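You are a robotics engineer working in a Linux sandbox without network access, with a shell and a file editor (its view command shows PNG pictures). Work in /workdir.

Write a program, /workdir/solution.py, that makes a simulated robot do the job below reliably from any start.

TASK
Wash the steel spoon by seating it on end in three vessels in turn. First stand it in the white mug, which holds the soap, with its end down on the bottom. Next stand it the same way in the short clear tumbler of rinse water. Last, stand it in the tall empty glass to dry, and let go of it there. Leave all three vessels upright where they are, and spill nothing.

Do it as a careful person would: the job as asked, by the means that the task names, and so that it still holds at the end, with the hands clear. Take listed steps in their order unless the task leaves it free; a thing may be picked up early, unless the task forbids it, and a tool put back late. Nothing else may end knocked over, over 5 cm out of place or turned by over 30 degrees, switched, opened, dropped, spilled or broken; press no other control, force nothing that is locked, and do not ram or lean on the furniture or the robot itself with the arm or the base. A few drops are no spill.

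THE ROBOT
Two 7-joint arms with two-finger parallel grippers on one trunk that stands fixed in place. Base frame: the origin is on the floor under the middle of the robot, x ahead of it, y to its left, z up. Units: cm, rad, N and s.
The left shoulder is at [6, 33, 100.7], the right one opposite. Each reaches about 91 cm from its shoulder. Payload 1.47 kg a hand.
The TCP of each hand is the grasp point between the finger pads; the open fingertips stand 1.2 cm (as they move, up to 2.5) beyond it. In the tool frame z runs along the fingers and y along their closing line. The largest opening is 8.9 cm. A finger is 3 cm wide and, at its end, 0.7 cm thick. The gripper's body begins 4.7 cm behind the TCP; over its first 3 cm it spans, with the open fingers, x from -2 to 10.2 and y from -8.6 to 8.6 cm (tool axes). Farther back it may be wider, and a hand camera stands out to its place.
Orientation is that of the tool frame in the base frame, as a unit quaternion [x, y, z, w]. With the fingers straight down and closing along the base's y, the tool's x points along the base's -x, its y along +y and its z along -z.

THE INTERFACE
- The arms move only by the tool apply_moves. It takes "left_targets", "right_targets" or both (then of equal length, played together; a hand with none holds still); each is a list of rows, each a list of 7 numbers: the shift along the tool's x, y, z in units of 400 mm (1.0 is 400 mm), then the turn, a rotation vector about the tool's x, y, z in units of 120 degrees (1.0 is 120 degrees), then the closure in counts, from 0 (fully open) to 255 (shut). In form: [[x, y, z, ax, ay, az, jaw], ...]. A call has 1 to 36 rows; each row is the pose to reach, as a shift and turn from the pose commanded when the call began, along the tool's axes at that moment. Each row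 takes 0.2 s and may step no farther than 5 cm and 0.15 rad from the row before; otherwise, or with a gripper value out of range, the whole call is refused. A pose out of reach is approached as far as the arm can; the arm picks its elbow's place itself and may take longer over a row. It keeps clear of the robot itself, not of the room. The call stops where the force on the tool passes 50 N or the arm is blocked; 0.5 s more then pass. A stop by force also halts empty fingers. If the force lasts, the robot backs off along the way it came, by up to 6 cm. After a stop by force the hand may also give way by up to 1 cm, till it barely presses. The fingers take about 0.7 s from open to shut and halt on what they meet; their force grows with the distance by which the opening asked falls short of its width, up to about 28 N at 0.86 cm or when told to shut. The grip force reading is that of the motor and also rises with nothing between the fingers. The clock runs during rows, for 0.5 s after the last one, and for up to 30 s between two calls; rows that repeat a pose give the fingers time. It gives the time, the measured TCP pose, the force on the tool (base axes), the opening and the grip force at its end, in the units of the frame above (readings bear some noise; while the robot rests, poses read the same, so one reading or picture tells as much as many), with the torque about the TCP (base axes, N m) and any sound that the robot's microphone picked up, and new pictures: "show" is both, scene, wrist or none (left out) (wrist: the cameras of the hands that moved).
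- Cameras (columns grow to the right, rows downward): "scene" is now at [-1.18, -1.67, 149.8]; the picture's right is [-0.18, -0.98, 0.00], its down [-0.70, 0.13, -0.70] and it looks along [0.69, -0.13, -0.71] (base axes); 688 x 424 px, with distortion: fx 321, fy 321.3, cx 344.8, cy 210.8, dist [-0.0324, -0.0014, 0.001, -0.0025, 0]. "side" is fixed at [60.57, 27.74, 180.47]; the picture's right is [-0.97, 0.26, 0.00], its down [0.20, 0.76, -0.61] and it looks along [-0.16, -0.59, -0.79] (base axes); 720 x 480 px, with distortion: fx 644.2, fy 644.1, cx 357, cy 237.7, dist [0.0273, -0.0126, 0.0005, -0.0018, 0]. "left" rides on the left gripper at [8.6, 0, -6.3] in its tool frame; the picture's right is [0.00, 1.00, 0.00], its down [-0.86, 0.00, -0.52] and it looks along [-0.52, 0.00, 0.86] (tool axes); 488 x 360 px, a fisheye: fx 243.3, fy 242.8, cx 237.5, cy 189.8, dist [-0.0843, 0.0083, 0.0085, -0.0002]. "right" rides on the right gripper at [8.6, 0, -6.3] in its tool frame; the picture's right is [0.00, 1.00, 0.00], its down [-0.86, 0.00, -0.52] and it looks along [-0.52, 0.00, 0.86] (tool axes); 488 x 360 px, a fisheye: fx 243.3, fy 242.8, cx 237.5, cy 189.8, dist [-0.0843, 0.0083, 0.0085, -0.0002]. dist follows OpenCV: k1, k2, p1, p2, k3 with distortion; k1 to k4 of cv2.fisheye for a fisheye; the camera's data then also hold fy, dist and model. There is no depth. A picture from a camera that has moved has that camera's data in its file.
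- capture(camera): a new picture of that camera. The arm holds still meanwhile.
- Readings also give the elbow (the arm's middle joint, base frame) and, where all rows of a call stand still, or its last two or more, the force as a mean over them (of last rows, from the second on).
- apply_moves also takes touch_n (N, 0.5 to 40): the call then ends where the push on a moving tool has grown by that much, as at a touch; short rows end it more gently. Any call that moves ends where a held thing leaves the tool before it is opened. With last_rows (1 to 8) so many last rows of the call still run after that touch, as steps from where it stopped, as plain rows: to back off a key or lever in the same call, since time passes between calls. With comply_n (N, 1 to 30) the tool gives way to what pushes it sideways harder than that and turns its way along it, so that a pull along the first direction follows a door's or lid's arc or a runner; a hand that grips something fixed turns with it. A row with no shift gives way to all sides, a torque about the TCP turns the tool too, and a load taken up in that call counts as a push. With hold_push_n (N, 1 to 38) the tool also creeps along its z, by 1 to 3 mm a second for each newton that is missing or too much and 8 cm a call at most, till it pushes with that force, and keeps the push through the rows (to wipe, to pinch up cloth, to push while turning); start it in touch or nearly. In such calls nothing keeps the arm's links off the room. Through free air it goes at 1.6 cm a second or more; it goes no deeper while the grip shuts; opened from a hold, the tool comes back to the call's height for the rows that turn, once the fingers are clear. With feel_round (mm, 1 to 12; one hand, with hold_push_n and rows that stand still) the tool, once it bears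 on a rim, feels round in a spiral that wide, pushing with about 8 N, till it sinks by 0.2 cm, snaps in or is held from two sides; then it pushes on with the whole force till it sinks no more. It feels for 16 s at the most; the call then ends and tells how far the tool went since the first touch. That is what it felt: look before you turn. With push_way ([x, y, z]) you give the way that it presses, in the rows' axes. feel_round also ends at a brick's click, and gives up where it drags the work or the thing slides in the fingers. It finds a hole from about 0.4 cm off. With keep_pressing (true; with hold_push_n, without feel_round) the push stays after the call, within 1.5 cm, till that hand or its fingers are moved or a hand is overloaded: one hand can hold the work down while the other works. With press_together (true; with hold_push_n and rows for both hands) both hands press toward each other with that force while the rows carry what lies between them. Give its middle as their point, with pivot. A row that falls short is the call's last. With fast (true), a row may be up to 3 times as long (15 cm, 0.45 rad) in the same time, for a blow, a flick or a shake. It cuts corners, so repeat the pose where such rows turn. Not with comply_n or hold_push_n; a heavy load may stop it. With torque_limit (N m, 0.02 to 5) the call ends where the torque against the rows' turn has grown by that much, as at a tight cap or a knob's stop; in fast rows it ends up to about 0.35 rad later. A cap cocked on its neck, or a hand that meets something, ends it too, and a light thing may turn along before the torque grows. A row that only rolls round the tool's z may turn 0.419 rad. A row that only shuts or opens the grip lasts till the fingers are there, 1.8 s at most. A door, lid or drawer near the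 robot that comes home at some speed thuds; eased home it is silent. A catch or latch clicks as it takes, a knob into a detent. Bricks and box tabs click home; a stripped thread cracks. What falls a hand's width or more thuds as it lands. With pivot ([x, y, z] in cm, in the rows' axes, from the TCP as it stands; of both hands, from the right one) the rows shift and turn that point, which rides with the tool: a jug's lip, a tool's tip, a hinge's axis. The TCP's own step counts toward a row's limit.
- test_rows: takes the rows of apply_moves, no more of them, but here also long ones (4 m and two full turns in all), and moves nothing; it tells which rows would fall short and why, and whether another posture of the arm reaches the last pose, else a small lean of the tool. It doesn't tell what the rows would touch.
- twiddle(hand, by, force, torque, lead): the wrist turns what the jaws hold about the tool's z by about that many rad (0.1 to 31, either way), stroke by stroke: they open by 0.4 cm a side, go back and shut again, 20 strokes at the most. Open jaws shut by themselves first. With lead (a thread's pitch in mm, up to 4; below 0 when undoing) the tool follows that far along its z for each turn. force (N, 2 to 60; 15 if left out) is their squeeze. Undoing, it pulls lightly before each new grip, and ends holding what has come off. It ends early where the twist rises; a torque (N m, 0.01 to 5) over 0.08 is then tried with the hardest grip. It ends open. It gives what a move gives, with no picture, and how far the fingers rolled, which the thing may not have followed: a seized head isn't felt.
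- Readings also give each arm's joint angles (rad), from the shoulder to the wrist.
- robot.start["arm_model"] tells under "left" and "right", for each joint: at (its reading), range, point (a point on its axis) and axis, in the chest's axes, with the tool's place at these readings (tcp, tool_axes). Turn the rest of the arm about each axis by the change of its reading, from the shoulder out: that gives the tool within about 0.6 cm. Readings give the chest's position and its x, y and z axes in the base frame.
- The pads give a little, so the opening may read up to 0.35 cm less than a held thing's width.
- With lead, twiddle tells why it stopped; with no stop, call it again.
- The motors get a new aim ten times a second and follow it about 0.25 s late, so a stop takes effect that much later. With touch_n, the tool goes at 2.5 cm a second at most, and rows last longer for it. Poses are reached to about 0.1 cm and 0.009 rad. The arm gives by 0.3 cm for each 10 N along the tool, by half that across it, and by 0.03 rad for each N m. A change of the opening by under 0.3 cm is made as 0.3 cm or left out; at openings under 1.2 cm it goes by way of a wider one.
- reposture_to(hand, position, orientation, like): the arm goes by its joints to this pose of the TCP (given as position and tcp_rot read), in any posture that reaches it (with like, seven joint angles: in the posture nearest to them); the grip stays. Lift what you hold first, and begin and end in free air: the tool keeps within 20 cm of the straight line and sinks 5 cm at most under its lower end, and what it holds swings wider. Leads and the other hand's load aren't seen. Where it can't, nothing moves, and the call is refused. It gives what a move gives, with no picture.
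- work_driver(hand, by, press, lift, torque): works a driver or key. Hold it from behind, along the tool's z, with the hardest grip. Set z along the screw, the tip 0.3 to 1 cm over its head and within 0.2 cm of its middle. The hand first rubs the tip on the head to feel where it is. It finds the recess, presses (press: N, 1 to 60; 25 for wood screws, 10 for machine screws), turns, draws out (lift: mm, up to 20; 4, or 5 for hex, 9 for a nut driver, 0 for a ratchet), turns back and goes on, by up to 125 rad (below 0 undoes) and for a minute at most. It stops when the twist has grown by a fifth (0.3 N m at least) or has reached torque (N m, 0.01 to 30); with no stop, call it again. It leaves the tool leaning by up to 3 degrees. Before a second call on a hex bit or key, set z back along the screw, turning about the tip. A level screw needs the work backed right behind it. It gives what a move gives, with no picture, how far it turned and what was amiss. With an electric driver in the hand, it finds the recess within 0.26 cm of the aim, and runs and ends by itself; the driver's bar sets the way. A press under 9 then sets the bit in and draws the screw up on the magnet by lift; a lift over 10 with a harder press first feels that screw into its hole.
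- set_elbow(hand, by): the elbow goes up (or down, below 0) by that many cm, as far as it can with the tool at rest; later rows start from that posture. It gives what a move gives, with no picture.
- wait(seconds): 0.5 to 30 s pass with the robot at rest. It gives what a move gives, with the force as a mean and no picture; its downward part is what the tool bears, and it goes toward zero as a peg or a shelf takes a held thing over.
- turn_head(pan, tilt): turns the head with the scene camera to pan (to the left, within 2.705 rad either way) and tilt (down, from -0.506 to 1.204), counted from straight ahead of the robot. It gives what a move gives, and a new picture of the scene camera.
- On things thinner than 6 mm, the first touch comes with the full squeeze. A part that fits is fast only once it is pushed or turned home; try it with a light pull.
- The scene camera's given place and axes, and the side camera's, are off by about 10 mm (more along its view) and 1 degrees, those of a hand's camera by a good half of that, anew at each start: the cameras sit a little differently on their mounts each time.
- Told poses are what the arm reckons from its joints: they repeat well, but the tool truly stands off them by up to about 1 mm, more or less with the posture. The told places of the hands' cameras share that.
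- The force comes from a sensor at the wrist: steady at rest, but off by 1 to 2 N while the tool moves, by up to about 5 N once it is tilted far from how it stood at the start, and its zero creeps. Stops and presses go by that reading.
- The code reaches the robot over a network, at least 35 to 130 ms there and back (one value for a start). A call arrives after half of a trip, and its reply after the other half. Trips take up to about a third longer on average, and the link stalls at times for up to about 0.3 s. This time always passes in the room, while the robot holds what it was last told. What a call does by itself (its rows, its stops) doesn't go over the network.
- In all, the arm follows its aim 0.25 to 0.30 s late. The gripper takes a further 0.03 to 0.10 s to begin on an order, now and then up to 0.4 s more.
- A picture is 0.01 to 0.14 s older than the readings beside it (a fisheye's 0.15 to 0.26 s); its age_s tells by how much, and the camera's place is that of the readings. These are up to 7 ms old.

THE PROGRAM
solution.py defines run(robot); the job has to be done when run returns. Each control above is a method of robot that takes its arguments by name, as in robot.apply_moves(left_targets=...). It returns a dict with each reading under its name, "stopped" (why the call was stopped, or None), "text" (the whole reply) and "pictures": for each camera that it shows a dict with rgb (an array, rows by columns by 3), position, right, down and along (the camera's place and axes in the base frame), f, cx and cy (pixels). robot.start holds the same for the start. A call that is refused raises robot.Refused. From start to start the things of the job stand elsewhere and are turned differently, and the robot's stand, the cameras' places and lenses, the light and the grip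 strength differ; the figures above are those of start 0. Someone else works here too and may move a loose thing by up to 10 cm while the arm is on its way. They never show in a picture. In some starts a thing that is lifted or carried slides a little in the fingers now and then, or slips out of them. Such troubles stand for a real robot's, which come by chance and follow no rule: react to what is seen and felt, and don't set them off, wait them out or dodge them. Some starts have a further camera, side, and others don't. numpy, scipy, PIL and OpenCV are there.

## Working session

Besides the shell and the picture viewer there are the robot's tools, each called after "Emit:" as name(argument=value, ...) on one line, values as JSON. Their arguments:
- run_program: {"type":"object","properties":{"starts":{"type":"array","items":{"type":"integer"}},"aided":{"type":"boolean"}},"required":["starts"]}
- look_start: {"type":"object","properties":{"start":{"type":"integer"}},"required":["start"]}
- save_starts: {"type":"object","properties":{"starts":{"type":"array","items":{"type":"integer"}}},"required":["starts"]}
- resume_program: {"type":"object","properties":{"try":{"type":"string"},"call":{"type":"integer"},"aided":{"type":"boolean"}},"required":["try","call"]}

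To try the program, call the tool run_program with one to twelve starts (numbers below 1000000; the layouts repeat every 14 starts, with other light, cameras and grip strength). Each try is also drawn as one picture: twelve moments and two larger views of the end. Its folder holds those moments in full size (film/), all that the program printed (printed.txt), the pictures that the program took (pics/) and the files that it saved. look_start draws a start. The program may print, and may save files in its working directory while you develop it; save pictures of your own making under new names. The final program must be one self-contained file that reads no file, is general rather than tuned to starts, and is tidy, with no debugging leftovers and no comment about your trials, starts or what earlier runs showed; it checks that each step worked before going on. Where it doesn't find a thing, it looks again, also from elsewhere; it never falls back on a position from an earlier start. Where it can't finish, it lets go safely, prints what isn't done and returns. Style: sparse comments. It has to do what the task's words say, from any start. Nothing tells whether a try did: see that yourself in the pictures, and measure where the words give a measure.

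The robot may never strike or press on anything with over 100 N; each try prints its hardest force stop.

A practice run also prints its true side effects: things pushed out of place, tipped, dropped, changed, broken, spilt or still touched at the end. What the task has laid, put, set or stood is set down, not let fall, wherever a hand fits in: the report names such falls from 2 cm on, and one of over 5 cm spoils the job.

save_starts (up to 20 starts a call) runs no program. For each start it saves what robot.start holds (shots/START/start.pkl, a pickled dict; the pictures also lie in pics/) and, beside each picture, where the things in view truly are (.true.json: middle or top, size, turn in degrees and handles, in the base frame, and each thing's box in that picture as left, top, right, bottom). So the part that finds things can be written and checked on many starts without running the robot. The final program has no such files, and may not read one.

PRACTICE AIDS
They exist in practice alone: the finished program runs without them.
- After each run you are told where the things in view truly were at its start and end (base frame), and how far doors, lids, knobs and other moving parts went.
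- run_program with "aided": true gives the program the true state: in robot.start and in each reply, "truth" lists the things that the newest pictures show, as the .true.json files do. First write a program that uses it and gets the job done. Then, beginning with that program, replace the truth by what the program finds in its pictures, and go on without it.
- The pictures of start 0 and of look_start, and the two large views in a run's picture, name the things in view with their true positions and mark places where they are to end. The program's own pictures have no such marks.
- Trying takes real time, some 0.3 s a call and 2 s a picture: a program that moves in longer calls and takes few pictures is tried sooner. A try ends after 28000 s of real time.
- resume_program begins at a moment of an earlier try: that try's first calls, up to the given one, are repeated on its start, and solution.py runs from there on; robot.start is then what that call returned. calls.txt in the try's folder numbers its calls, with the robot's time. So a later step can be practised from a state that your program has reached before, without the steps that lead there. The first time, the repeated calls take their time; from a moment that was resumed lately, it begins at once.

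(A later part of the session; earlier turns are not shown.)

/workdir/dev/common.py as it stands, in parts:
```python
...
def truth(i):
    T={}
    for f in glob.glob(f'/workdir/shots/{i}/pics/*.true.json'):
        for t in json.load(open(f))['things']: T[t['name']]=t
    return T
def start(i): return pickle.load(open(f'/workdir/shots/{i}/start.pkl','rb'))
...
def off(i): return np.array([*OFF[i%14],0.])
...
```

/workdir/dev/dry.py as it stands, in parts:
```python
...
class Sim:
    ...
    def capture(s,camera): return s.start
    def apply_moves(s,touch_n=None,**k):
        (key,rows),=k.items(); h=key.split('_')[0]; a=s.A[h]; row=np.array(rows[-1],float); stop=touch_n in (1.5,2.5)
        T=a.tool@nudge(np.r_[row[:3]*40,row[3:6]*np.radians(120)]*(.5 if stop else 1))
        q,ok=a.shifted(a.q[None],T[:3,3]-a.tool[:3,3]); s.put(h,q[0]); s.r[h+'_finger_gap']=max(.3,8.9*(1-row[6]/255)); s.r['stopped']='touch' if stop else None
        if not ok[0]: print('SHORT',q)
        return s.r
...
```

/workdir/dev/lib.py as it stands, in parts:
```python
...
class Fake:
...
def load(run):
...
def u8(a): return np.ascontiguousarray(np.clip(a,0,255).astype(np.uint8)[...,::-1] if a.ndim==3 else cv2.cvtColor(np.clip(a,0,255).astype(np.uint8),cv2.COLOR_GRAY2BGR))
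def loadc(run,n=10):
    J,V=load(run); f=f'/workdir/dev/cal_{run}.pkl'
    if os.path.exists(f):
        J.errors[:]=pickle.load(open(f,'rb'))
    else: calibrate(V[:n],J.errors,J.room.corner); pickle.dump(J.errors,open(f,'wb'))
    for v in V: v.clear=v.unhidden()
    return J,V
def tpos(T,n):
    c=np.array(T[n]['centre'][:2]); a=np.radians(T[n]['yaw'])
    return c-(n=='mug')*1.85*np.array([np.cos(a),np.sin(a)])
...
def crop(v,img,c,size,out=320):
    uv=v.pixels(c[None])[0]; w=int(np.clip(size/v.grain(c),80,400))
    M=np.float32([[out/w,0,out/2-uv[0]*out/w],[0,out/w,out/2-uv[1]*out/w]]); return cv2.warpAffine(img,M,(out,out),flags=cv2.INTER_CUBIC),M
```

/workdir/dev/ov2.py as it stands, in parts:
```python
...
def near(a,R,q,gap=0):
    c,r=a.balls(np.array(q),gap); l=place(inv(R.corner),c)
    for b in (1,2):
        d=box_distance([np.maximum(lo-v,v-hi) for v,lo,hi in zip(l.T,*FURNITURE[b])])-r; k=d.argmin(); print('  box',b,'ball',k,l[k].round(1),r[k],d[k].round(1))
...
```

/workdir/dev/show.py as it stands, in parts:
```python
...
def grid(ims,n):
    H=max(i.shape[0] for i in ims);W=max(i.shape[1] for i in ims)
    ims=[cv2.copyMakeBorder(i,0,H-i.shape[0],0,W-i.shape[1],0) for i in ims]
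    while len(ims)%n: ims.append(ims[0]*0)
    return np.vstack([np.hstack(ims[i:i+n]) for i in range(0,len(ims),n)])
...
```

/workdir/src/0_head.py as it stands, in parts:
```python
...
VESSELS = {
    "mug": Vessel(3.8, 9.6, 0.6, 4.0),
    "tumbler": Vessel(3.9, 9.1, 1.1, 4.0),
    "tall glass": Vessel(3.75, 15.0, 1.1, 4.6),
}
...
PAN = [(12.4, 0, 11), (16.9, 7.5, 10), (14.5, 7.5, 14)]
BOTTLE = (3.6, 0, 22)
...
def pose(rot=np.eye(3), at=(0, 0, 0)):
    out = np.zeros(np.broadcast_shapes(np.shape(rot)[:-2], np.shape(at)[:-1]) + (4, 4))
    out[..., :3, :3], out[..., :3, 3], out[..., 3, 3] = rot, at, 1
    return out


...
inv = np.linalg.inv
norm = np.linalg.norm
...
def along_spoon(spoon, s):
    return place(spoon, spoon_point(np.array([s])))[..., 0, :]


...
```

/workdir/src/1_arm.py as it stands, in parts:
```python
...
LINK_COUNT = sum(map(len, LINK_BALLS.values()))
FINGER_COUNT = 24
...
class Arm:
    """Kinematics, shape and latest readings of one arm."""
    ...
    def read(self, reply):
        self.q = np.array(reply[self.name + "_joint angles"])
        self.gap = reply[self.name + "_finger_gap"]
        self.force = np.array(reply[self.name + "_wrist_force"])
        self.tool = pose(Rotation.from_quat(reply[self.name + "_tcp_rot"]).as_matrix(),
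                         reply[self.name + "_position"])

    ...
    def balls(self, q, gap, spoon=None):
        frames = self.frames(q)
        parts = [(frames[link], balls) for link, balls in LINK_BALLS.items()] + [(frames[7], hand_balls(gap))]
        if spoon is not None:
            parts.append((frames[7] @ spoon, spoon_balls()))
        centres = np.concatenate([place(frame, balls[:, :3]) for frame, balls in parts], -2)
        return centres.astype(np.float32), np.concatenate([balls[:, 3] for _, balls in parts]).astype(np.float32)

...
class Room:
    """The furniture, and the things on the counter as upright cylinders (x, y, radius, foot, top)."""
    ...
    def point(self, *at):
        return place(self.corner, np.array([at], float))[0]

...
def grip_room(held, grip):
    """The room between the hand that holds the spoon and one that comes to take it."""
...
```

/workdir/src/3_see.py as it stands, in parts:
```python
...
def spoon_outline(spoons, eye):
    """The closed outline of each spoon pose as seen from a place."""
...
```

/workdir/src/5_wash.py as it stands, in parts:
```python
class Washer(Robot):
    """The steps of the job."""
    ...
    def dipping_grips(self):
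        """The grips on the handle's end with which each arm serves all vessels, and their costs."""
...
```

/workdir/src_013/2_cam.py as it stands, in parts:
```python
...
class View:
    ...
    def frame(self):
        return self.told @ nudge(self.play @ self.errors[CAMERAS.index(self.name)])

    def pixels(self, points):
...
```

```bash
cd /workdir; F="rings\|light\|cap\|\] room\|calibration\|\] rim\|\] lying\|posture off\|still there\|touched\|\] gap"; echo "== 5"; grep -v "$F" runs/015_start5/out.txt | cut -c1-190 | head -14; echo "== 6"; grep -v "$F" runs/015_start6/out.txt | cut -c1-130 | head -32; echo "== 13"; grep -v "$F" runs/015_start13/out.txt | cut -c1-150; grep "standing 0\|in vessels" runs/015_start{2,3,5,7,8,9,11,12}/out.txt | cut -c10-70
```

```text
== 5
[50] spoon 0.53 [61.91 -3.96 92.76] [-1.   -0.    0.01] 1.0
[50] picker 3.69 left [-0.22  0.05 -0.98  8.15 -0.09  2.77]
[66] meeting 5.61 [10.95 30.41 33.95 17.58 30.51 16.22]
[95] held 0.49 0.66 [8.18 0.49 2.44] 0.85
  ! 96 apply_moves 129.9 ['right hand out of reach, approached as far as the arm can: row 3 (row 3: the arm is stretched; short by 0.3 cm and 0.035 rad)']
  ! 97 apply_moves 131.3 ['right hand out of reach, approached as far as the arm can: row 4 (row 4: the arm would meet the other arm; short by 0.5 cm and 0.017 rad)']
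[98] taken 0.0 0.85 [ 0.4 -0.4 -0.5] [-0.13 -1.34 -5.1 ]
  ! 100 apply_moves 135.2 ['right hand out of reach, approached as far as the arm can: row 1 (row 1: the arm is stretched; short by 1.3 cm and 0.0 rad)']
Setback: the right hand missed the spoon.
[136] meeting 5.75 [18.25 31.69 18.42 35.15 35.03 26.24]
  ! 142 reposture_to 188.2 ['heard: thud', 'stopped (left hand): the held thing left the tool; the commanded pose is now the measured one']
Setback: the spoon slipped out.
[197] spoon 0.48 [ 57.37 -10.19  92.01] [-0.78 -0.62 -0.05] -1.0
[197] picker 4.06 right [ 0.26 -0.    0.97  8.76  0.   -0.94]
== 6
[43] spoon 0.57 [61.96 -9.14 92.76] [-1.    0.    0.01] 1.0
[43] picker 3.93 left [-0.42  0.02 -0.91  8.16 -0.04  2.92]
Setback: the fingers did not get the spoon.
[105] spoon 0.53 [ 65.36 -13.67  92.77] [-1.    0.07  0.  ] 0.96
[105] picker 3.97 left [-0.55  0.24 -0.8   8.61 -0.56  2.83]
[128] meeting 6.06 [26.2  18.2  30.15 20.55 29.33 15.92]
[151] held 0.43 3.06 [ 7.94 -1.39  2.34] 0.29
Setback: the spoon has shifted in the fingers.
[151] meeting 5.85 [24.98 21.41 26.87 19.55 32.87 12.82]
[187] held 0.43 1.69 [ 8.01 -0.9   0.96] 0.29
Setback: the spoon has shifted in the fingers.
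[187] meeting 23.85 [24.21 29.41 17.68 14.53 36.98 32.07]
[210] held 0.35 1.69 [ 8.33 -1.28  1.04] 0.24
[213] taken 0.96 0.41 [ 0.2  2.2 -0.6] [-0.14  0.34  0.01]
[215] meeting 131.36 [17.66 18.87 11.54  6.05 19.92 26.44]
Setback: the hands cannot meet.
[215] meeting 129.38 [ 9.26 34.04 12.46 18.35 33.   29.02]
Setback: the hands cannot meet.
Setback: the hands cannot meet.
Setback: the hands cannot meet.
[293] spoon 0.46 [ 71.38 -10.33  92.85] [-1.  -0.1 -0. ] 0.94
[293] picker 3.64 left [-0.67 -0.25 -0.7  10.06  0.61  2.67]
  ! 313 apply_moves 410.3 ['stopped in row 5 (left hand): the held thing left the tool; the commanded pose is now the measured one
Setback: the spoon slipped out.
[363] spoon 0.46 [ 71.72 -10.99  92.8 ] [-1.   -0.05  0.01] 1.0
[363] picker 3.59 left [-0.67 -0.03 -0.74 10.07  0.06  2.83]
  ! 385 apply_moves 502.1 ['stopped in row 6 (left hand): the held thing left the tool; the commanded pose is now the measured one
Setback: the spoon slipped out.
[431] spoon 0.48 [ 72.04 -11.17  92.74] [-1.   -0.03  0.01] 1.0
[431] picker 3.79 left [-0.68  0.06 -0.74 11.07 -0.14  2.88]
[451] meeting 7.08 [ 8.76 29.72 20.19 21.49 40.4  29.24]
[478] held 0.54 0.51 [10.58 -0.2   2.4 ] 0.67
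== 13
[43] spoon 0.52 [56.96 -8.92 92.74] [-1.   -0.    0.01] 1.0
[43] picker 4.63 left [-0.41  0.01 -0.91 10.16 -0.02  2.92]
[61] meeting 5.45 [17.22 26.55 33.07 24.98 34.37 17.68]
[83] held 0.45 0.53 [ 9.59 -0.18  1.94] 0.77
[86] taken 0.41 0.77 [-0.4 -0.3  1.6] [-0.02  0.04  0.03]
[88] dip mug 0.76 [-0.12 -0.29  0.35  1.85 -0.52  1.23 -2.04]
REFUSED 94 reposture_to it found no way there; nothing moved
[107] held 0.49 0.54 [ 2.38 -0.25  0.13] 0.41
[110] bottom 0.2 stopped in row 13 (r [-0.8 -1.1  0.2]
Setback: TEST left in mug.
[170] spoon 0.13 [ 51.11 -19.67  91.64] [-0.38  0.92  0.12] -0.93
[170] in vessels [0.29 0.33 0.13] [ 36.07 -37.54 101.36] [ 0.18  0.23 -0.96]
[170] take out 2.88 left [ 0.21 -0.83 -0.52]
[184] taken 0.0 4.03 [-0.5  1.4 -0.3] [-0.04 -0.08  0.02]
Setback: the left hand missed the spoon.
[229] spoon 0.16 [ 69.17 -13.81  92.62] [ 0.25 -0.97 -0.  ] 1.0
[229] in vessels [0.34 0.24 0.12] [ 51.98 -34.37  99.99] [ 0.55  0.33 -0.77]
[229] take out 2.74 right [ 0.17 -0.41 -0.89]
[241] taken 0.36 3.41 [ 0.3 -0.8  1.3] [-0.02  0.02 -0.05]
[242] dip mug 0.3 [ 0.1  -0.2   0.28  1.82 -0.82  1.41 -1.61]
[259] held 0.36 3.56 [1.79 0.27 1.11] 0.36
Setback: the spoon has shifted in the fingers.
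[259] dip mug 0.11 [-0.01 -0.26  0.33  1.88 -0.79  1.29 -1.91]
[273] held 0.36 1.39 [2.03 0.57 1.15] 0.36
Setback: the mug is no longer where it stood.
[301] dip mug 0.17 [ 0.35 -0.26 -0.14  1.89 -0.73  1.07 -2.21]
[314] held 0.37 1.16 [1.96 0.44 1.07] 0.36
[316] bottom 8.66 stopped in row 9 (ri [-1.3 -1.3  0.1]
Setback: the spoon did not come to stand on the bottom of the mug.
[317] dip mug 0.12 [-0.12 -0.27  0.28  1.92 -0.72  1.03 -2.15]
[331] held 0.37 1.47 [2.03 0.68 1.25] 0.36
[334] bottom 0.24 stopped in row 13 (r [-1.2 -1.5  0.5]
[339] dip tumbler 0.3 [-0.12 -0.4   0.38  1.9  -0.61  1.75 -1.63]
[354] held 0.37 1.64 [ 1.63 -0.22  1.44] 0.36
[357] bottom -0.03 stopped in row 16 (r [0.7 0.8 0.3]
[362] dip tall glass 1.4 [ 0.2   0.25  0.52  1.14 -0.98  1.78 -1.76]
[376] held 0.47 1.55 [ 1.5  -1.04  0.82] 0.36
  ! 377 apply_moves 516.1 ['right hand out of reach, approached as far as the arm can: row 5 (row 5: the arm is stretched; short by 0.1 cm and 0.07 ra
  ! 378 apply_moves 518.9 ['right hand out of reach, approached as far as the arm can: row 10 (row 10: the arm is stretched; short by 0.3 cm and 0.017
  ! 379 apply_moves 526.2 ['right hand out of reach, approached as far as the arm can: row 34 (row 34: the arm is stretched; short by 0.3 cm and 0.017
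[379] bottom -0.28 stopped in row 34 (r [-0.1  0.1 -0.4]
  ! 385 apply_moves 532.5 ['right hand out of reach, approached as far as the arm can: row 1 (row 1: the arm is stretched; short by 0.4 cm and 0.0 rad
[419] standing 0.26
Setback: the spoon is not seen standing in the tall glass.
[466] spoon 0.17 [ 51.36 -20.3   91.58] [-0.39  0.92  0.08] -0.93
[466] in vessels [0.23 0.27 0.22] [ 36.14 -35.78 101.22] [ 0.31  0.23 -0.92]
[466] take out 3.37 right [-0.45 -0.4  -0.8 ]
[476] taken 0.0 3.41 [ 0.1  0.5 -0.3] [0.02 0.05 0.01]
Setback: the right hand missed the spoon.
[525] spoon 0.16 [ 51.37 -20.27  91.58] [-0.39  0.92  0.08] -0.93
[525] in vessels [0.19 0.3  0.25] [ 36.74 -33.97 101.58] [ 0.21 -0.06 -0.98]
[525] take out 2.35 right [-0.37 -0.39 -0.84]
[538] taken 0.0 3.41 [ 0.2  0.3 -0.1] [-0.    0.01 -0.01]
Setback: the right hand missed the spoon.
[583] spoon 0.18 [ 51.17 -19.83  91.54] [-0.4   0.91  0.11] -0.93
[583] in vessels [0.19 0.28 0.32] [ 56.92 -20.32 101.97] [ 0.13  0.15 -0.98]
Not done: standing the spoon in the mug.
Not done: standing the spoon in the tumbler.
Not done: standing the spoon in the tall glass.
start2/out.txt:[207] in vessels [0.19 0.33 0.18] [ 57.3  -18.
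start2/out.txt:[279] in vessels [0.17 0.4  0.16] [ 57.66 -18.
start2/out.txt:[483] standing 0.26
start2/out.txt:[538] in vessels [0.18 0.17 0.28] [ 75.71 -12.
start3/out.txt:[192] in vessels [0.2  0.3  0.19] [ 61.59   9.
start3/out.txt:[503] standing 0.27
start5/out.txt:[305] in vessels [0.41 0.24 0.26] [ 58.78 -30.
start5/out.txt:[490] standing 0.28
start5/out.txt:[541] in vessels [0.21 0.2  0.29] [ 70.56 -12.
start7/out.txt:[174] in vessels [0.37 0.13 0.18] [ 54.19 -31.
start7/out.txt:[291] standing 0.25
start7/out.txt:[340] in vessels [0.18 0.15 0.25] [ 76.37 -14.
start7/out.txt:[386] in vessels [0.18 0.14 0.25] [ 76.42 -14.
start7/out.txt:[430] in vessels [0.21 0.16 0.24] [ 76.49 -14.
start7/out.txt:[476] in vessels [0.18 0.14 0.27] [ 76.45 -14.
start8/out.txt:[199] in vessels [0.2  0.38 0.17] [ 51.43 -21.
start8/out.txt:[326] standing 0.37
start8/out.txt:[378] in vessels [0.24 0.16 0.31] [ 70.37 -24.
start9/out.txt:[183] in vessels [0.34 0.14 0.24] [ 46.99 -35.
start9/out.txt:[307] standing 0.39
start9/out.txt:[346] in vessels [0.28 0.17 0.32] [ 62.08 -34.
start11/out.txt:[269] in vessels [0.34 0.14 0.22] [ 63.73 -27
start11/out.txt:[594] standing 0.35
start11/out.txt:[644] in vessels [0.2  0.12 0.34] [ 73.81 -19
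start12/out.txt:[151] in vessels [0.35 0.14 0.16] [ 60.09 -32
start12/out.txt:[461] standing 0.38
```

```bash
cd /workdir/dev; cat > slim.py <<'EOF'
import pickle,glob,os
def slim():
    D=pickle.load(open('slim.pkl','rb')) if os.path.exists('slim.pkl') else {}
    for f in sorted(glob.glob('/workdir/runs/*/log.pkl')):
        run=f.split('/')[-2]
        if run in D or run<'005': continue
        L=pickle.load(open(f,'rb')); log=L[0] if isinstance(L,tuple) else L
        D[run]=[(n,k,{a:b for a,b in r.items() if a not in('pictures',)}) for n,k,r in log]
    pickle.dump(D,open('slim.pkl','wb')); return D
EOF
cat > e36.py <<'EOF'
from lib import *; from slim import slim
D=slim(); A={h:Arm(h,start(0)) for h in ('left','right')}; near=[]
for run,log in D.items():
    for n,(name,k,r) in enumerate(log):
        if 'left_position' not in r or name=='start': continue
        ql,qr=(np.array(r[h+'_joint angles']) for h in A)
        (a,ra),(b,rb)=A['left'].balls(ql,r['left_finger_gap']),A['right'].balls(qr,r['right_finger_gap'])
        d=norm(a[:,None]-b,axis=2)-ra[:,None]-rb; L=LINK_COUNT; F=L+FINGER_COUNT
        s='link-link %.1f link-hand %.1f body-body %.1f all %.1f'%(d[:L,:L].min(),min(d[:L,L:].min(),d[L:,:L].min()),d[F:,F:].min(),d.min())
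        t=[l for l in r['text'].split('\n') if 'out of reach' in l]
        if t:
            h=t[0].split()[0]
            print(run,n,h[0],t[0].split(': ')[-1][:22],s+' %s'%(np.array(np.unravel_index(d.argmin(),d.shape)),) if 'meet' in t[0] else np.array(r[h+'_joint angles']))
        elif name in('reposture_to','apply_moves'): near.append((min(d[:L].min(),d[:,:L].min()),d[F:,F:].min(),run,n,s))
for key in (0,1):
    seen=set()
    for x in sorted(near,key=lambda x:x[key]):
        if x[2] not in seen and len(seen)<7: seen.add(x[2]); print(*x[2:])
    print()
EOF
timeout 570 python3 e36.py
```

```text
015_start13 377 r the arm is stretched;  [ 0.58  0.74  0.28  0.3  -1.2   2.2  -1.82]
015_start13 378 r the arm is stretched;  [ 0.61  0.78 -0.05  0.33 -0.87  2.21 -1.66]
015_start13 379 r the arm is stretched;  [ 0.67  0.96 -0.75  0.42 -0.11  2.25 -1.29]
015_start13 385 r the arm is stretched;  [ 0.69  0.94 -0.76  0.46 -0.11  2.23 -1.29]
015_start3 250 r the arm would meet the link-link 5.2 link-hand 3.7 body-body 19.0 all 3.7 [14 60]
015_start3 291 l the arm would meet the link-link 8.8 link-hand -0.7 body-body 6.6 all -0.7 [19 47]
015_start3 292 l the arm would meet the link-link 7.9 link-hand -0.7 body-body 6.7 all -0.7 [19 47]
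015_start5 96 r the arm is stretched;  [ 1.23  0.73 -0.94  0.47 -0.32  1.99 -1.4 ]
015_start5 97 r the arm would meet the link-link 2.7 link-hand 16.8 body-body 11.5 all 2.7 [13  6]
015_start5 100 r the arm is stretched;  [ 1.18  0.76 -0.93  0.43 -0.3   2.02 -1.36]
015_start5 295 r the arm would meet the link-link 9.9 link-hand 5.7 body-body 13.2 all 5.7 [17 53]
015_start5 296 r the arm would meet the link-link 9.9 link-hand 5.7 body-body 13.2 all 5.7 [17 53]
015_start8 152 l the arm would meet the link-link 5.3 link-hand 16.2 body-body 14.9 all 5.3 [10 15]
006_start3 42 link-link 3.0 link-hand -1.7 body-body 13.0 all -1.7
015_start3 265 link-link 2.3 link-hand -0.8 body-body 6.0 all -0.8
006_start10 51 link-link 5.9 link-hand 0.5 body-body 12.5 all 0.5
015_start5 406 link-link 8.1 link-hand 0.8 body-body 3.9 all 0.8
015_start9 260 link-link 10.6 link-hand 1.9 body-body 11.0 all 1.9
014_start9 185 link-link 2.2 link-hand 2.1 body-body 5.8 all 2.1
013_start9 222 link-link 12.8 link-hand 2.3 body-body 7.2 all 2.3

015_start3 212 link-link 10.9 link-hand 6.7 body-body 0.1 all -0.2
015_start11 480 link-link 9.6 link-hand 5.7 body-body 0.6 all 0.6
007_start4 79 link-link 14.2 link-hand 5.8 body-body 1.0 all 1.0
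014_start3 224 link-link 2.9 link-hand 6.3 body-body 1.4 all 1.4
006_start9 230 link-link 10.7 link-hand 6.9 body-body 1.5 all 1.5
013_start3 139 link-link 15.4 link-hand 6.9 body-body 1.6 all 0.3
007_start0 80 link-link 11.0 link-hand 7.1 body-body 2.0 all 2.0
```

```bash
cd /workdir/dev; cat > e37.py <<'EOF'
from lib import *; from slim import slim; import re
D=slim(); rows=[]
for run,log in D.items():
    f=f'/workdir/runs/{run}/out.txt'
    if not os.path.exists(f): continue
    pk=None
    for l in open(f):
        m=re.match(r'\[(\d+)\] picker \S+ (\w+) \[(.*)\]',l)
        if m: pk=(m[2],np.array(m[3].split(),float))
        m=re.match(r'\[(\d+)\] gap (\S+)',l)
        if m and float(m[2])<1.8 and pk:
            n=int(m[1]); h,v=pk; gaps=[]; ev=''
            for name,k,r in log[n:n+45]:
                if 'left_position' not in r: continue
                if 'left the tool' in (r['stopped'] or ''): ev='OUT %.1fs'%(r['time']-log[n][2]['time']); break
                if r[h+'_finger_gap']>1.8: break
                gaps.append(r[h+'_finger_gap'])
            lean=np.degrees(np.arcsin(v[0])); s=v[3]+2.5*v[0]-1.5*np.cos(np.radians(lean))*np.clip(np.radians(lean)/.35,-1,1)
            rows.append((round(lean),round(s,1),run,n,h[0],gaps[0],gaps[min(1,len(gaps)-1)],min(gaps),log[n][2][h+'_grasp_force'],ev))
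for r in sorted(rows): print(*r)
EOF
timeout 570 python3 e37.py
```

```text
-43 10.5 015_start6 450 l 0.67 0.67 0.67 26.6 
-42 9.5 015_start6 312 l 0.77 0.77 0.77 27.0 OUT 1.3s
-42 9.5 015_start6 384 l 0.79 0.79 0.79 27.2 OUT 1.8s
-33 8.5 015_start6 127 l 0.84 0.84 0.29 27.5 
-33 9.5 014_start3 129 l 0.8 0.8 0.8 21.7 
-33 9.5 015_start3 81 l 0.8 0.8 0.8 21.5 
-33 10.5 013_start3 478 l 0.77 0.77 0.7 21.6 
-33 10.5 015_start11 146 l 0.7 0.7 0.7 27.8 
-25 8.5 015_start8 64 l 0.88 0.88 0.88 27.9 
-24 8.5 013_start3 77 l 0.93 0.93 0.9 21.6 
-24 8.5 014_start1 117 l 0.88 0.88 0.88 27.8 
-24 8.5 014_start2 183 l 0.92 0.92 0.88 28.1 
-24 8.5 015_start2 69 l 0.92 0.92 0.88 27.8 
-24 10.5 015_start13 60 l 0.77 0.77 0.77 28.1 
-13 8.5 015_start5 65 l 0.95 0.95 0.85 25.8 
-13 9.5 014_start5 129 l 0.88 0.88 0.88 26.0 
-12 8.5 015_start12 60 l 0.96 0.96 0.96 27.7 
-12 8.5 015_start7 65 l 0.92 0.92 0.92 20.7 
-1 9.5 013_start10 199 r 0.8 0.8 0.8 27.6 
11 9.6 013_start10 375 r 0.71 0.71 0.71 28.0 
12 8.5 013_start0 151 r 0.81 0.81 0.81 27.8 
12 8.5 013_start0 282 r 0.84 0.84 0.84 28.3 
12 8.5 013_start10 130 r 0.8 0.8 0.8 28.2 OUT 12.7s
12 8.5 013_start9 342 l 0.84 0.84 0.84 27.5 
15 8.3 015_start5 215 r 0.82 0.82 0.82 25.9 
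24 8.5 013_start9 195 l 0.81 0.81 0.76 28.1 
24 8.5 014_start10 142 l 0.76 0.76 0.76 27.5 
24 8.5 015_start3 364 l 0.8 0.8 0.8 21.8 
24 9.5 015_start4 137 l 0.72 0.72 0.72 27.7 
33 7.5 015_start12 329 l 0.84 0.84 0.84 27.8 
33 8.5 014_start9 140 l 0.81 0.81 0.81 28.0 
33 8.5 015_start9 75 l 0.76 0.76 0.76 28.1 
41 7.5 015_start11 460 l 0.93 0.93 0.93 28.0 
```

```bash
cd /workdir/dev; grep "touched\|still" ../runs/015_start6/out.txt | tr '\n' ';'; grep -l "left the tool" ../runs/*/out.txt; cat > e38.py <<'EOF'
from lib import *
J,V=loadc('015_start6'); ims=[]
for n in range(126,152):
    name,k,r=J.log[n]
    if 'left_position' in r and name!='capture': print(n,name[:3],r['time'],r['left_finger_gap'],end=' | ')
print()
for n,t,k in J.notes:
    if t=='held' and n<215:
        for v in [v for v in V if n-2<=v.n<=n][1:]:
            sp=v.tools[k['arm']]@k['fit']; im,M=crop(v,u8(v.rgb),along_spoon(sp,9.),26,300)
            uv=v.pixels(spoon_outline(sp[None],v.frame[:3,3]))[0]@M[:,:2].T+M[:,2]
            for p in uv: cv2.circle(im,(int(p[0]),int(p[1])),1,(0,0,255),-1)
            ims.append(im)
    if t=='lying' and n in(310,448):
        v=[v for v in V if n-2<=v.n<=n][1]; ims.append(crop(v,u8(v.rgb),along_spoon(k['old'],9.),22,300)[0])
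cv2.imwrite('/tmp/s.png',grid(ims,4))
EOF
python3 e38.py
```

```text
[50] still there 0.33 0.12;[53] touched 0.05;[56] still there 0.03 9.03;[119] still there 0.48 0.13;[122] touched 0.04;[125] still there 0.48 0.09;[304] still there 0.4 0.28;[307] touched -0.03;[310] still there 0.44 0.39;[376] still there 0.47 0.08;[379] touched -0.03;[382] still there 0.39 0.18;[442] still there 0.47 0.11;[445] touched -0.02;[448] still there 0.37 0.19;../runs/007_start5/out.txt
../runs/007_start6/out.txt
../runs/007_start8/out.txt
../runs/008_start23/out.txt
../runs/013_start10/out.txt
../runs/013_start9/out.txt
../runs/014_start9/out.txt
../runs/015_start2/out.txt
../runs/015_start5/out.txt
../runs/015_start6/out.txt
126 app 160.8 2.81 | 127 app 162.2 0.84 | 128 app 165.8 0.84 | 129 app 170.0 0.84 | 130 rep 171.4 0.84 | 131 rep 172.4 0.84 | 132 rep 173.5 0.84 | 133 rep 174.5 0.29 | 134 rep 175.6 0.29 | 135 rep 176.6 0.29 | 136 rep 177.8 0.29 | 137 rep 178.8 0.29 | 138 rep 179.8 0.29 | 139 rep 180.9 0.29 | 140 rep 181.9 0.29 | 141 rep 183.0 0.29 | 142 rep 184.0 0.29 | 143 rep 185.1 0.29 | 144 app 186.5 0.29 | 148 app 188.1 0.29 | 
```

View /tmp/s.png

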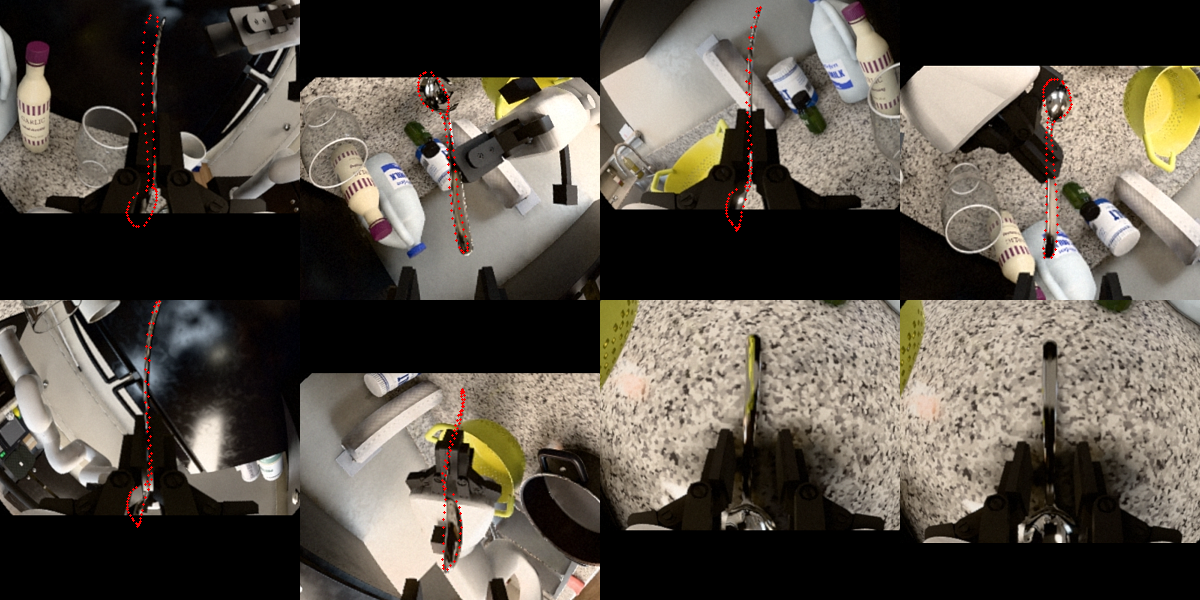

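```bash
cd /workdir/dev; for r in 007_start5 007_start6 007_start8 008_start23; do echo $r; grep "picker\|left the tool\|\] gap" ../runs/$r/out.txt | cut -c1-110; done; cat > e39.py <<'EOF'
from lib import *; from slim import slim
log=slim()['015_start6']; _,notes=pickle.load(open('../runs/015_start6/log.pkl','rb'))
fit=[k['fit'] for n,t,k in notes if t=='held' and n==210][0]
def mk(log,n,i):
    W=Washer(Fake(log[0][2])); T=truth(i%14)
    for a in W.arms.values(): a.read(log[n][2])
    R=W.room=Room(pose(at=off(i)+[42,-38,91.5])); R.vessels={v:tpos(T,v) for v in VESSELS}; R.surveyed=True
    R.clutter=[(*R.point(x,y,0)[:2],*p) for x,y in ((13.2,57),(38.8,54.3)) for p in PAN]+[(*R.point(39.2,10,0)[:2],*BOTTLE)]
    return W
if __name__=='__main__':
    W=mk(log,213,6); l,r=W.arms.values(); r.spoon=inv(r.tool)@l.tool@fit
    for a in W.arms.values(): a.read(log[215][2])
    G=W.dipping_grips()
    for h in G: print(h,[(g[:3,2].round(1).tolist(),round(c,1),round(float(grip_room(inv(r.spoon),g)),1),round(float(grip_room(inv(fit),g)),1)) for g,c in G[h]][::2])
    print(inv(r.spoon)); print(inv(fit))
EOF
python3 e39.py
```

```text
007_start5
[40] picker right [ 0.   0.  -1.   7.5  0.   2.5]
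[57] gap 0.99
  ! 60 reposture_to 88.9 ['stopped (right hand): the held thing left the tool; the commanded pose is now the m
[63] picker left [-0.41  0.   -0.91  9.15  0.    2.89]
[83] gap 0.85
007_start6
[38] picker left [-0.41  0.   -0.91  7.15  0.    2.89]
[54] gap 0.96
  ! 195 reposture_to 217.3 ['heard: thud', 'stopped (right hand): the held thing left the tool; the commanded 
007_start8
[40] picker left [-0.67  0.   -0.74 11.06 -0.    2.86]
[55] gap 0.68
  ! 56 apply_moves 71.1 ['stopped in row 7 (left hand): the held thing left the tool; the commanded pose is no
[59] picker left [-0.41 -0.   -0.91  8.15  0.    2.89]
[76] gap 0.92
008_start23
[36] picker left [ 0.54  0.03 -0.84  8.41 -0.06  2.95]
[49] gap 2.8
[82] picker left [ 0.67  0.02 -0.75  5.95 -0.05  2.89]
[94] gap 2.8
[127] picker left [ 0.67  0.03 -0.75  5.95 -0.08  2.88]
[143] gap 1.0
  ! 144 apply_moves 200.9 ['stopped in row 7 (left hand): the held thing left the tool; the commanded pose is 
[178] picker left [ 0.67 -0.   -0.74  5.94  0.01  2.87]
[192] gap 2.8
[225] picker left [ 0.67  0.   -0.74  5.94 -0.    2.87]
[238] gap 2.8
[274] picker left [ 0.67  0.   -0.75  5.95 -0.01  2.89]
[288] gap 2.8
[327] picker left [ 0.67 -0.01 -0.75  5.95  0.03  2.9 ]
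[340] gap 2.8
[374] picker left [ 0.67 -0.   -0.75  5.95  0.01  2.89]
[391] gap 2.8
[427] picker left [ 0.66  0.03 -0.75  5.96 -0.08  2.88]
[440] gap 2.8
[477] picker left [ 0.66  0.01 -0.75  5.96 -0.03  2.9 ]
[489] gap 2.8
[523] picker left [ 0.67  0.02 -0.74  5.95 -0.04  2.86]
[539] gap 2.8
[576] picker right [ 0.67 -0.01 -0.74  7.94  0.01  2.87]
[590] gap 0.84
left []
right [([0.3, -0.9, 0.0], np.float64(3.4), 6.0, 2.2), ([0.3, -0.9, 0.0], np.float64(2.2), 1.6, 2.2), ([0.5, -0.9, 0.0], np.float64(3.4), 7.9, 2.1), ([0.5, -0.9, 0.0], np.float64(2.2), 3.5, 2.1), ([0.6, -0.8, 0.0], np.float64(3.3), 9.7, 2.1), ([0.6, -0.8, 0.0], np.float64(2.2), 5.6, 2.1), ([0.8, -0.6, 0.0], np.float64(3.2), 9.7, 2.1), ([0.8, -0.6, 0.0], np.float64(2.1), 7.7, 2.1)]
[[-0.82  0.02 -0.57 16.48]
 [ 0.57  0.02 -0.82  0.49]
 [-0.   -1.   -0.03  0.38]
 [ 0.    0.    0.    1.  ]]
[[-0.95 -0.16 -0.26  8.54]
 [-0.26 -0.05  0.96 -2.05]
 [-0.16  0.99  0.01  1.03]
 [ 0.    0.    0.    1.  ]]
```

```bash
cd /workdir/dev; cat > e40.py <<'EOF'
from lib import *; from slim import slim; import sys
for run,log in slim().items():
    if not run.startswith(tuple(sys.argv[1:])): continue
    P={}
    for n,(name,k,r) in enumerate(log):
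        for t in r.get('truth',[]):
            if t['name'] in VESSELS and t['centre'][2]<110:
                v=np.r_[tpos({t['name']:t},t['name']),t['yaw']]; o=P.get(t['name'])
                if o is not None and (norm(v[:2]-o[1][:2])>.25 or abs(v[2]-o[1][2])>3): print(run,t['name'],o[0],n,v-o[1],[x[0][:3] for x in log[o[0]+1:n] if x[0]!='capture'][:30].count('rep'))
                P[t['name']]=(n,v)
EOF
python3 e40.py 013 014 015;  F="rings\|light\|cap\|\] room\|calibration\|\] rim\|\] lying\|posture off\|still there\|touched\|\] gap\|\] dip"; for s in 11 12; do echo == $s;  grep -v "$F" ../runs/015_start$s/out.txt | cut -c1-110 | sed -n '/TEST left/,$p' | head -16; done; python3 - <<'EOF'
import pickle
D=pickle.load(open('slim.pkl','rb')); log=D['015_start13']
for n in range(238,256):
    name,k,r=log[n]
    if 'left_position' in r: print(n,name[:3],k.get('hand',''),r['right_position'],r['right_wrist_force'],r['right_finger_gap'])
EOF
```

```text
015_start11 mug 278 279 [ 1.26 -1.14 26.  ] 0
015_start12 mug 166 167 [0.49 0.66 2.  ] 0
015_start12 tumbler 208 209 [-0.2 -0.4  2. ] 0
015_start12 tall glass 249 250 [ 0.5 -0.5 -4. ] 0
015_start13 mug 240 241 [  2.99  -3.07 -77.  ] 0
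015_start13 mug 241 242 [0.3 0.1 0. ] 0
015_start2 tumbler 222 223 [0.4 0.4 7. ] 0
015_start2 tumbler 297 298 [0.  0.2 4. ] 0
== 11
Setback: TEST left in mug.
[269] spoon 0.16 [64.23 -2.67 91.62] [-0.3   0.95  0.13] -0.94
[269] in vessels [0.34 0.14 0.22] [ 63.73 -27.36  99.4 ] [-0.2  -0.69 -0.7 ]
[269] take out 3.15 right [ 0.59 -0.38 -0.71]
[279] taken 0.41 2.59 [0.  0.9 3.7] [-0.04 -0.09 -0.11]
[299] held 0.51 4.08 [ 0.87  0.1  -0.64] 0.41
Setback: the spoon has shifted in the fingers.
[324] held 0.35 2.23 [ 1.05 -1.08 -0.73] 0.41
[326] bottom 6.78 stopped in row 13 (r [-0.5  0.4  1. ]
Setback: the spoon did not come to stand on the bottom of the mug.
[327] meeting 4.09 [16.19 24.69 28.4  26.43 38.11 19.84]
[347] held 0.26 9.54 [-6.75 -2.78  0.85] 0.41
Setback: the spoon was not seen in the hand.
[347] meeting 5.1 [ 4.86 19.9  31.7  15.36 27.57 17.96]
[365] held 0.23 4.82 [-3.4  -1.91 -0.12] 0.41
Setback: the spoon was not seen in the hand.
== 12
Setback: TEST left in mug.
[151] spoon 0.14 [ 53.09 -12.04  91.6 ] [0.97 0.17 0.17] -0.96
[151] in vessels [0.35 0.14 0.16] [ 60.09 -32.88  99.5 ] [ 0.36  0.61 -0.71]
[151] take out 11.16 right [ 0.88 -0.35 -0.31]
[167] taken 0.36 2.52 [-0.8 -1.6 -0.4] [-0.07 -0.07  0.  ]
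[185] held 0.49 1.98 [ 2.57 -0.31  0.32] 0.36
[188] bottom 0.26 stopped in row 14 (r [0.1 0.2 0.1]
[207] held 0.45 2.02 [ 2.77 -0.11  0.26] 0.36
[209] bottom 2.94 stopped in row 19 (r [-0.3  0.7 -0.8]
Setback: the spoon did not come to stand on the bottom of the tumbler.
[224] held 0.42 0.66 [ 2.65 -0.29  0.25] 0.36
[227] bottom 0.18 stopped in row 14 (r [ 0.1  0.9 -0.1]
[248] held 0.33 0.82 [ 2.9  -0.19  0.45] 0.36
[250] bottom 3.88 stopped in row 31 (r [-0.1  0.4 -0.8]
Setback: the spoon did not come to stand on the bottom of the tall glass.
Setback: the hands cannot meet.
239 app  [47.83, -34.91, 111.16] [-0.8, -0.8, -0.4] 3.36
240 app  [48.7, -36.95, 106.75] [-0.7, -0.5, -0.4] 3.36
241 app  [48.77, -36.97, 106.76] [0.3, -0.8, 1.3] 0.36
242 app  [48.74, -36.93, 118.25] [-0.9, -0.7, -0.8] 0.36
243 rep left [48.74, -36.93, 118.25] [-0.3, -0.8, -0.4] 0.36
244 rep left [48.74, -36.95, 118.25] [-0.4, -0.7, -0.6] 0.36
245 rep left [48.76, -36.94, 118.25] [-0.5, -0.6, -0.4] 0.36
246 rep left [48.75, -36.93, 118.25] [-0.7, -0.8, -0.9] 0.36
247 rep left [48.76, -36.93, 118.24] [-0.7, -0.7, -1.0] 0.36
248 wai  [48.72, -36.94, 118.23] [-0.7, -0.8, -1.0] 0.36
249 rep right [49.21, -34.61, 125.15] [-0.4, -0.9, -0.6] 0.36
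250 rep right [47.95, -29.18, 128.69] [-1.1, -1.1, -0.7] 0.36
251 rep right [53.43, -31.19, 120.79] [-0.9, -1.1, -0.5] 0.36
252 app  [56.62, -32.77, 121.89] [-1.3, -1.2, -0.5] 0.36
```

```bash
cd /workdir; cat > solution.py <<'EOF'
import numpy as np
def run(robot):
    def show(r):
        T={t['name']:t for t in robot.capture(camera='right').get('truth',[])}
        print(r['right_position'],r['right_tcp_rot'],r['right_finger_gap'],r['right_wrist_force'],r['right_ft_torque'],[(n,T[n]['centre'],T[n]['yaw']) for n in ('mug','spoon') if n in T])
    show(robot.start)
    for gaps in (np.linspace(3,1.3,6),[0]*6):
        show(robot.apply_moves(right_targets=[[0]*6+[int(255*(1-g/8.9))] for g in gaps],comply_n=1))
EOF
```

```text
(no output)
```

Emit:
resume_program(try="015_start13", call=240, aided=true)

```text
start 13: the program ran to its end; ended at 342 s after 5 calls; force stops 0; side effects: mug was pushed out of place; spoon is still touched; picture: runs/016_start13/film.png
truly, at the start (base frame, cm): spoon middle [57.0, -9.0, 92.4], turned 180.0 degrees; mug middle [53.4, -33.4, 96.2], turned -98.0 degrees; tumbler middle [40.3, -36.5, 96.1], turned -84.0 degrees; tall glass middle [58.4, -19.7, 99.0], turned 169.0 degrees; black pot middle [50.6, 14.5, 96.8], turned -163.0 degrees
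truly, at the end (base frame, cm): spoon middle [54.2, -35.0, 100.1], turned 21.0 degrees; mug middle [54.9, -34.4, 96.3], turned -168.0 degrees; tumbler middle [40.3, -36.5, 96.1], turned -84.0 degrees; tall glass middle [58.4, -19.7, 99.0], turned 169.0 degrees; lid middle [76.2, -33.0, 111.7], turned -158.0 degrees; dressing bottle middle [76.2, -33.0, 101.9], turned -158.0 degrees; dishwasher start button middle [40.4, -33.0, 78.9], slid to -0.0 (shut 0.0, open 0.2); black pot middle [50.6, 14.5, 96.8], turned -163.0 degrees; lid middle [83.0, -17.0, 100.9], turned 180.0 degrees; milk jug middle [88.8, -32.3, 103.9], turned 172.0 degrees; parsley jar middle [83.0, -17.0, 96.4], turned 180.0 degrees; lid middle [90.2, -32.5, 115.9], turned 172.0 degrees; dishwasher program dial middle [39.5, -5.0, 79.5], turned to 0.0 degrees (shut 0.0, open 240.0); colander middle [75.3, 11.5, 98.5], turned -148.0 degrees
truly, parts that move: dishwasher program dial turns from 0 (shut) to 240 (open) degrees: 0 at the start, 0 to 0 on the way, 0 at the end; dishwasher power button slides from 0 (shut) to 2 (open) mm: -0 at the start, -0 to -0 on the way, -0 at the end; dishwasher start button slides from 0 (shut) to 2 (open) mm: -0 at the start, -0 to -0 on the way, -0 at the end; far dish cupboard door turns from 0 (shut) to 88 (open) degrees: 0 at the start, 0 to 0 on the way, 0 at the end
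[48.74, -36.97, 106.77] [0.852, 0.469, -0.027, 0.231] 3.36 [-0.7, -0.6, -0.5] [0.03, -0.08, 0.07] [('mug', [53.5, -33.4, 96.2], -98.0), ('spoon', [52.2, -33.9, 99.7], 57.0)]
[48.7, -36.94, 106.8] [0.851, 0.47, -0.026, 0.231] 1.27 [-0.7, -0.4, 0.0] [0.04, -0.07, 0.06] [('mug', [54.9, -34.4, 96.2], -166.0), ('spoon', [54.1, -34.7, 99.8], 24.0)]
[48.72, -36.94, 106.91] [0.851, 0.47, -0.026, 0.231] 0.24 [-0.1, -0.3, 0.2] [0.03, -0.11, 0.06] [('mug', [54.9, -34.4, 96.3], -168.0), ('spoon', [54.2, -35.0, 100.1], 21.0)]
```

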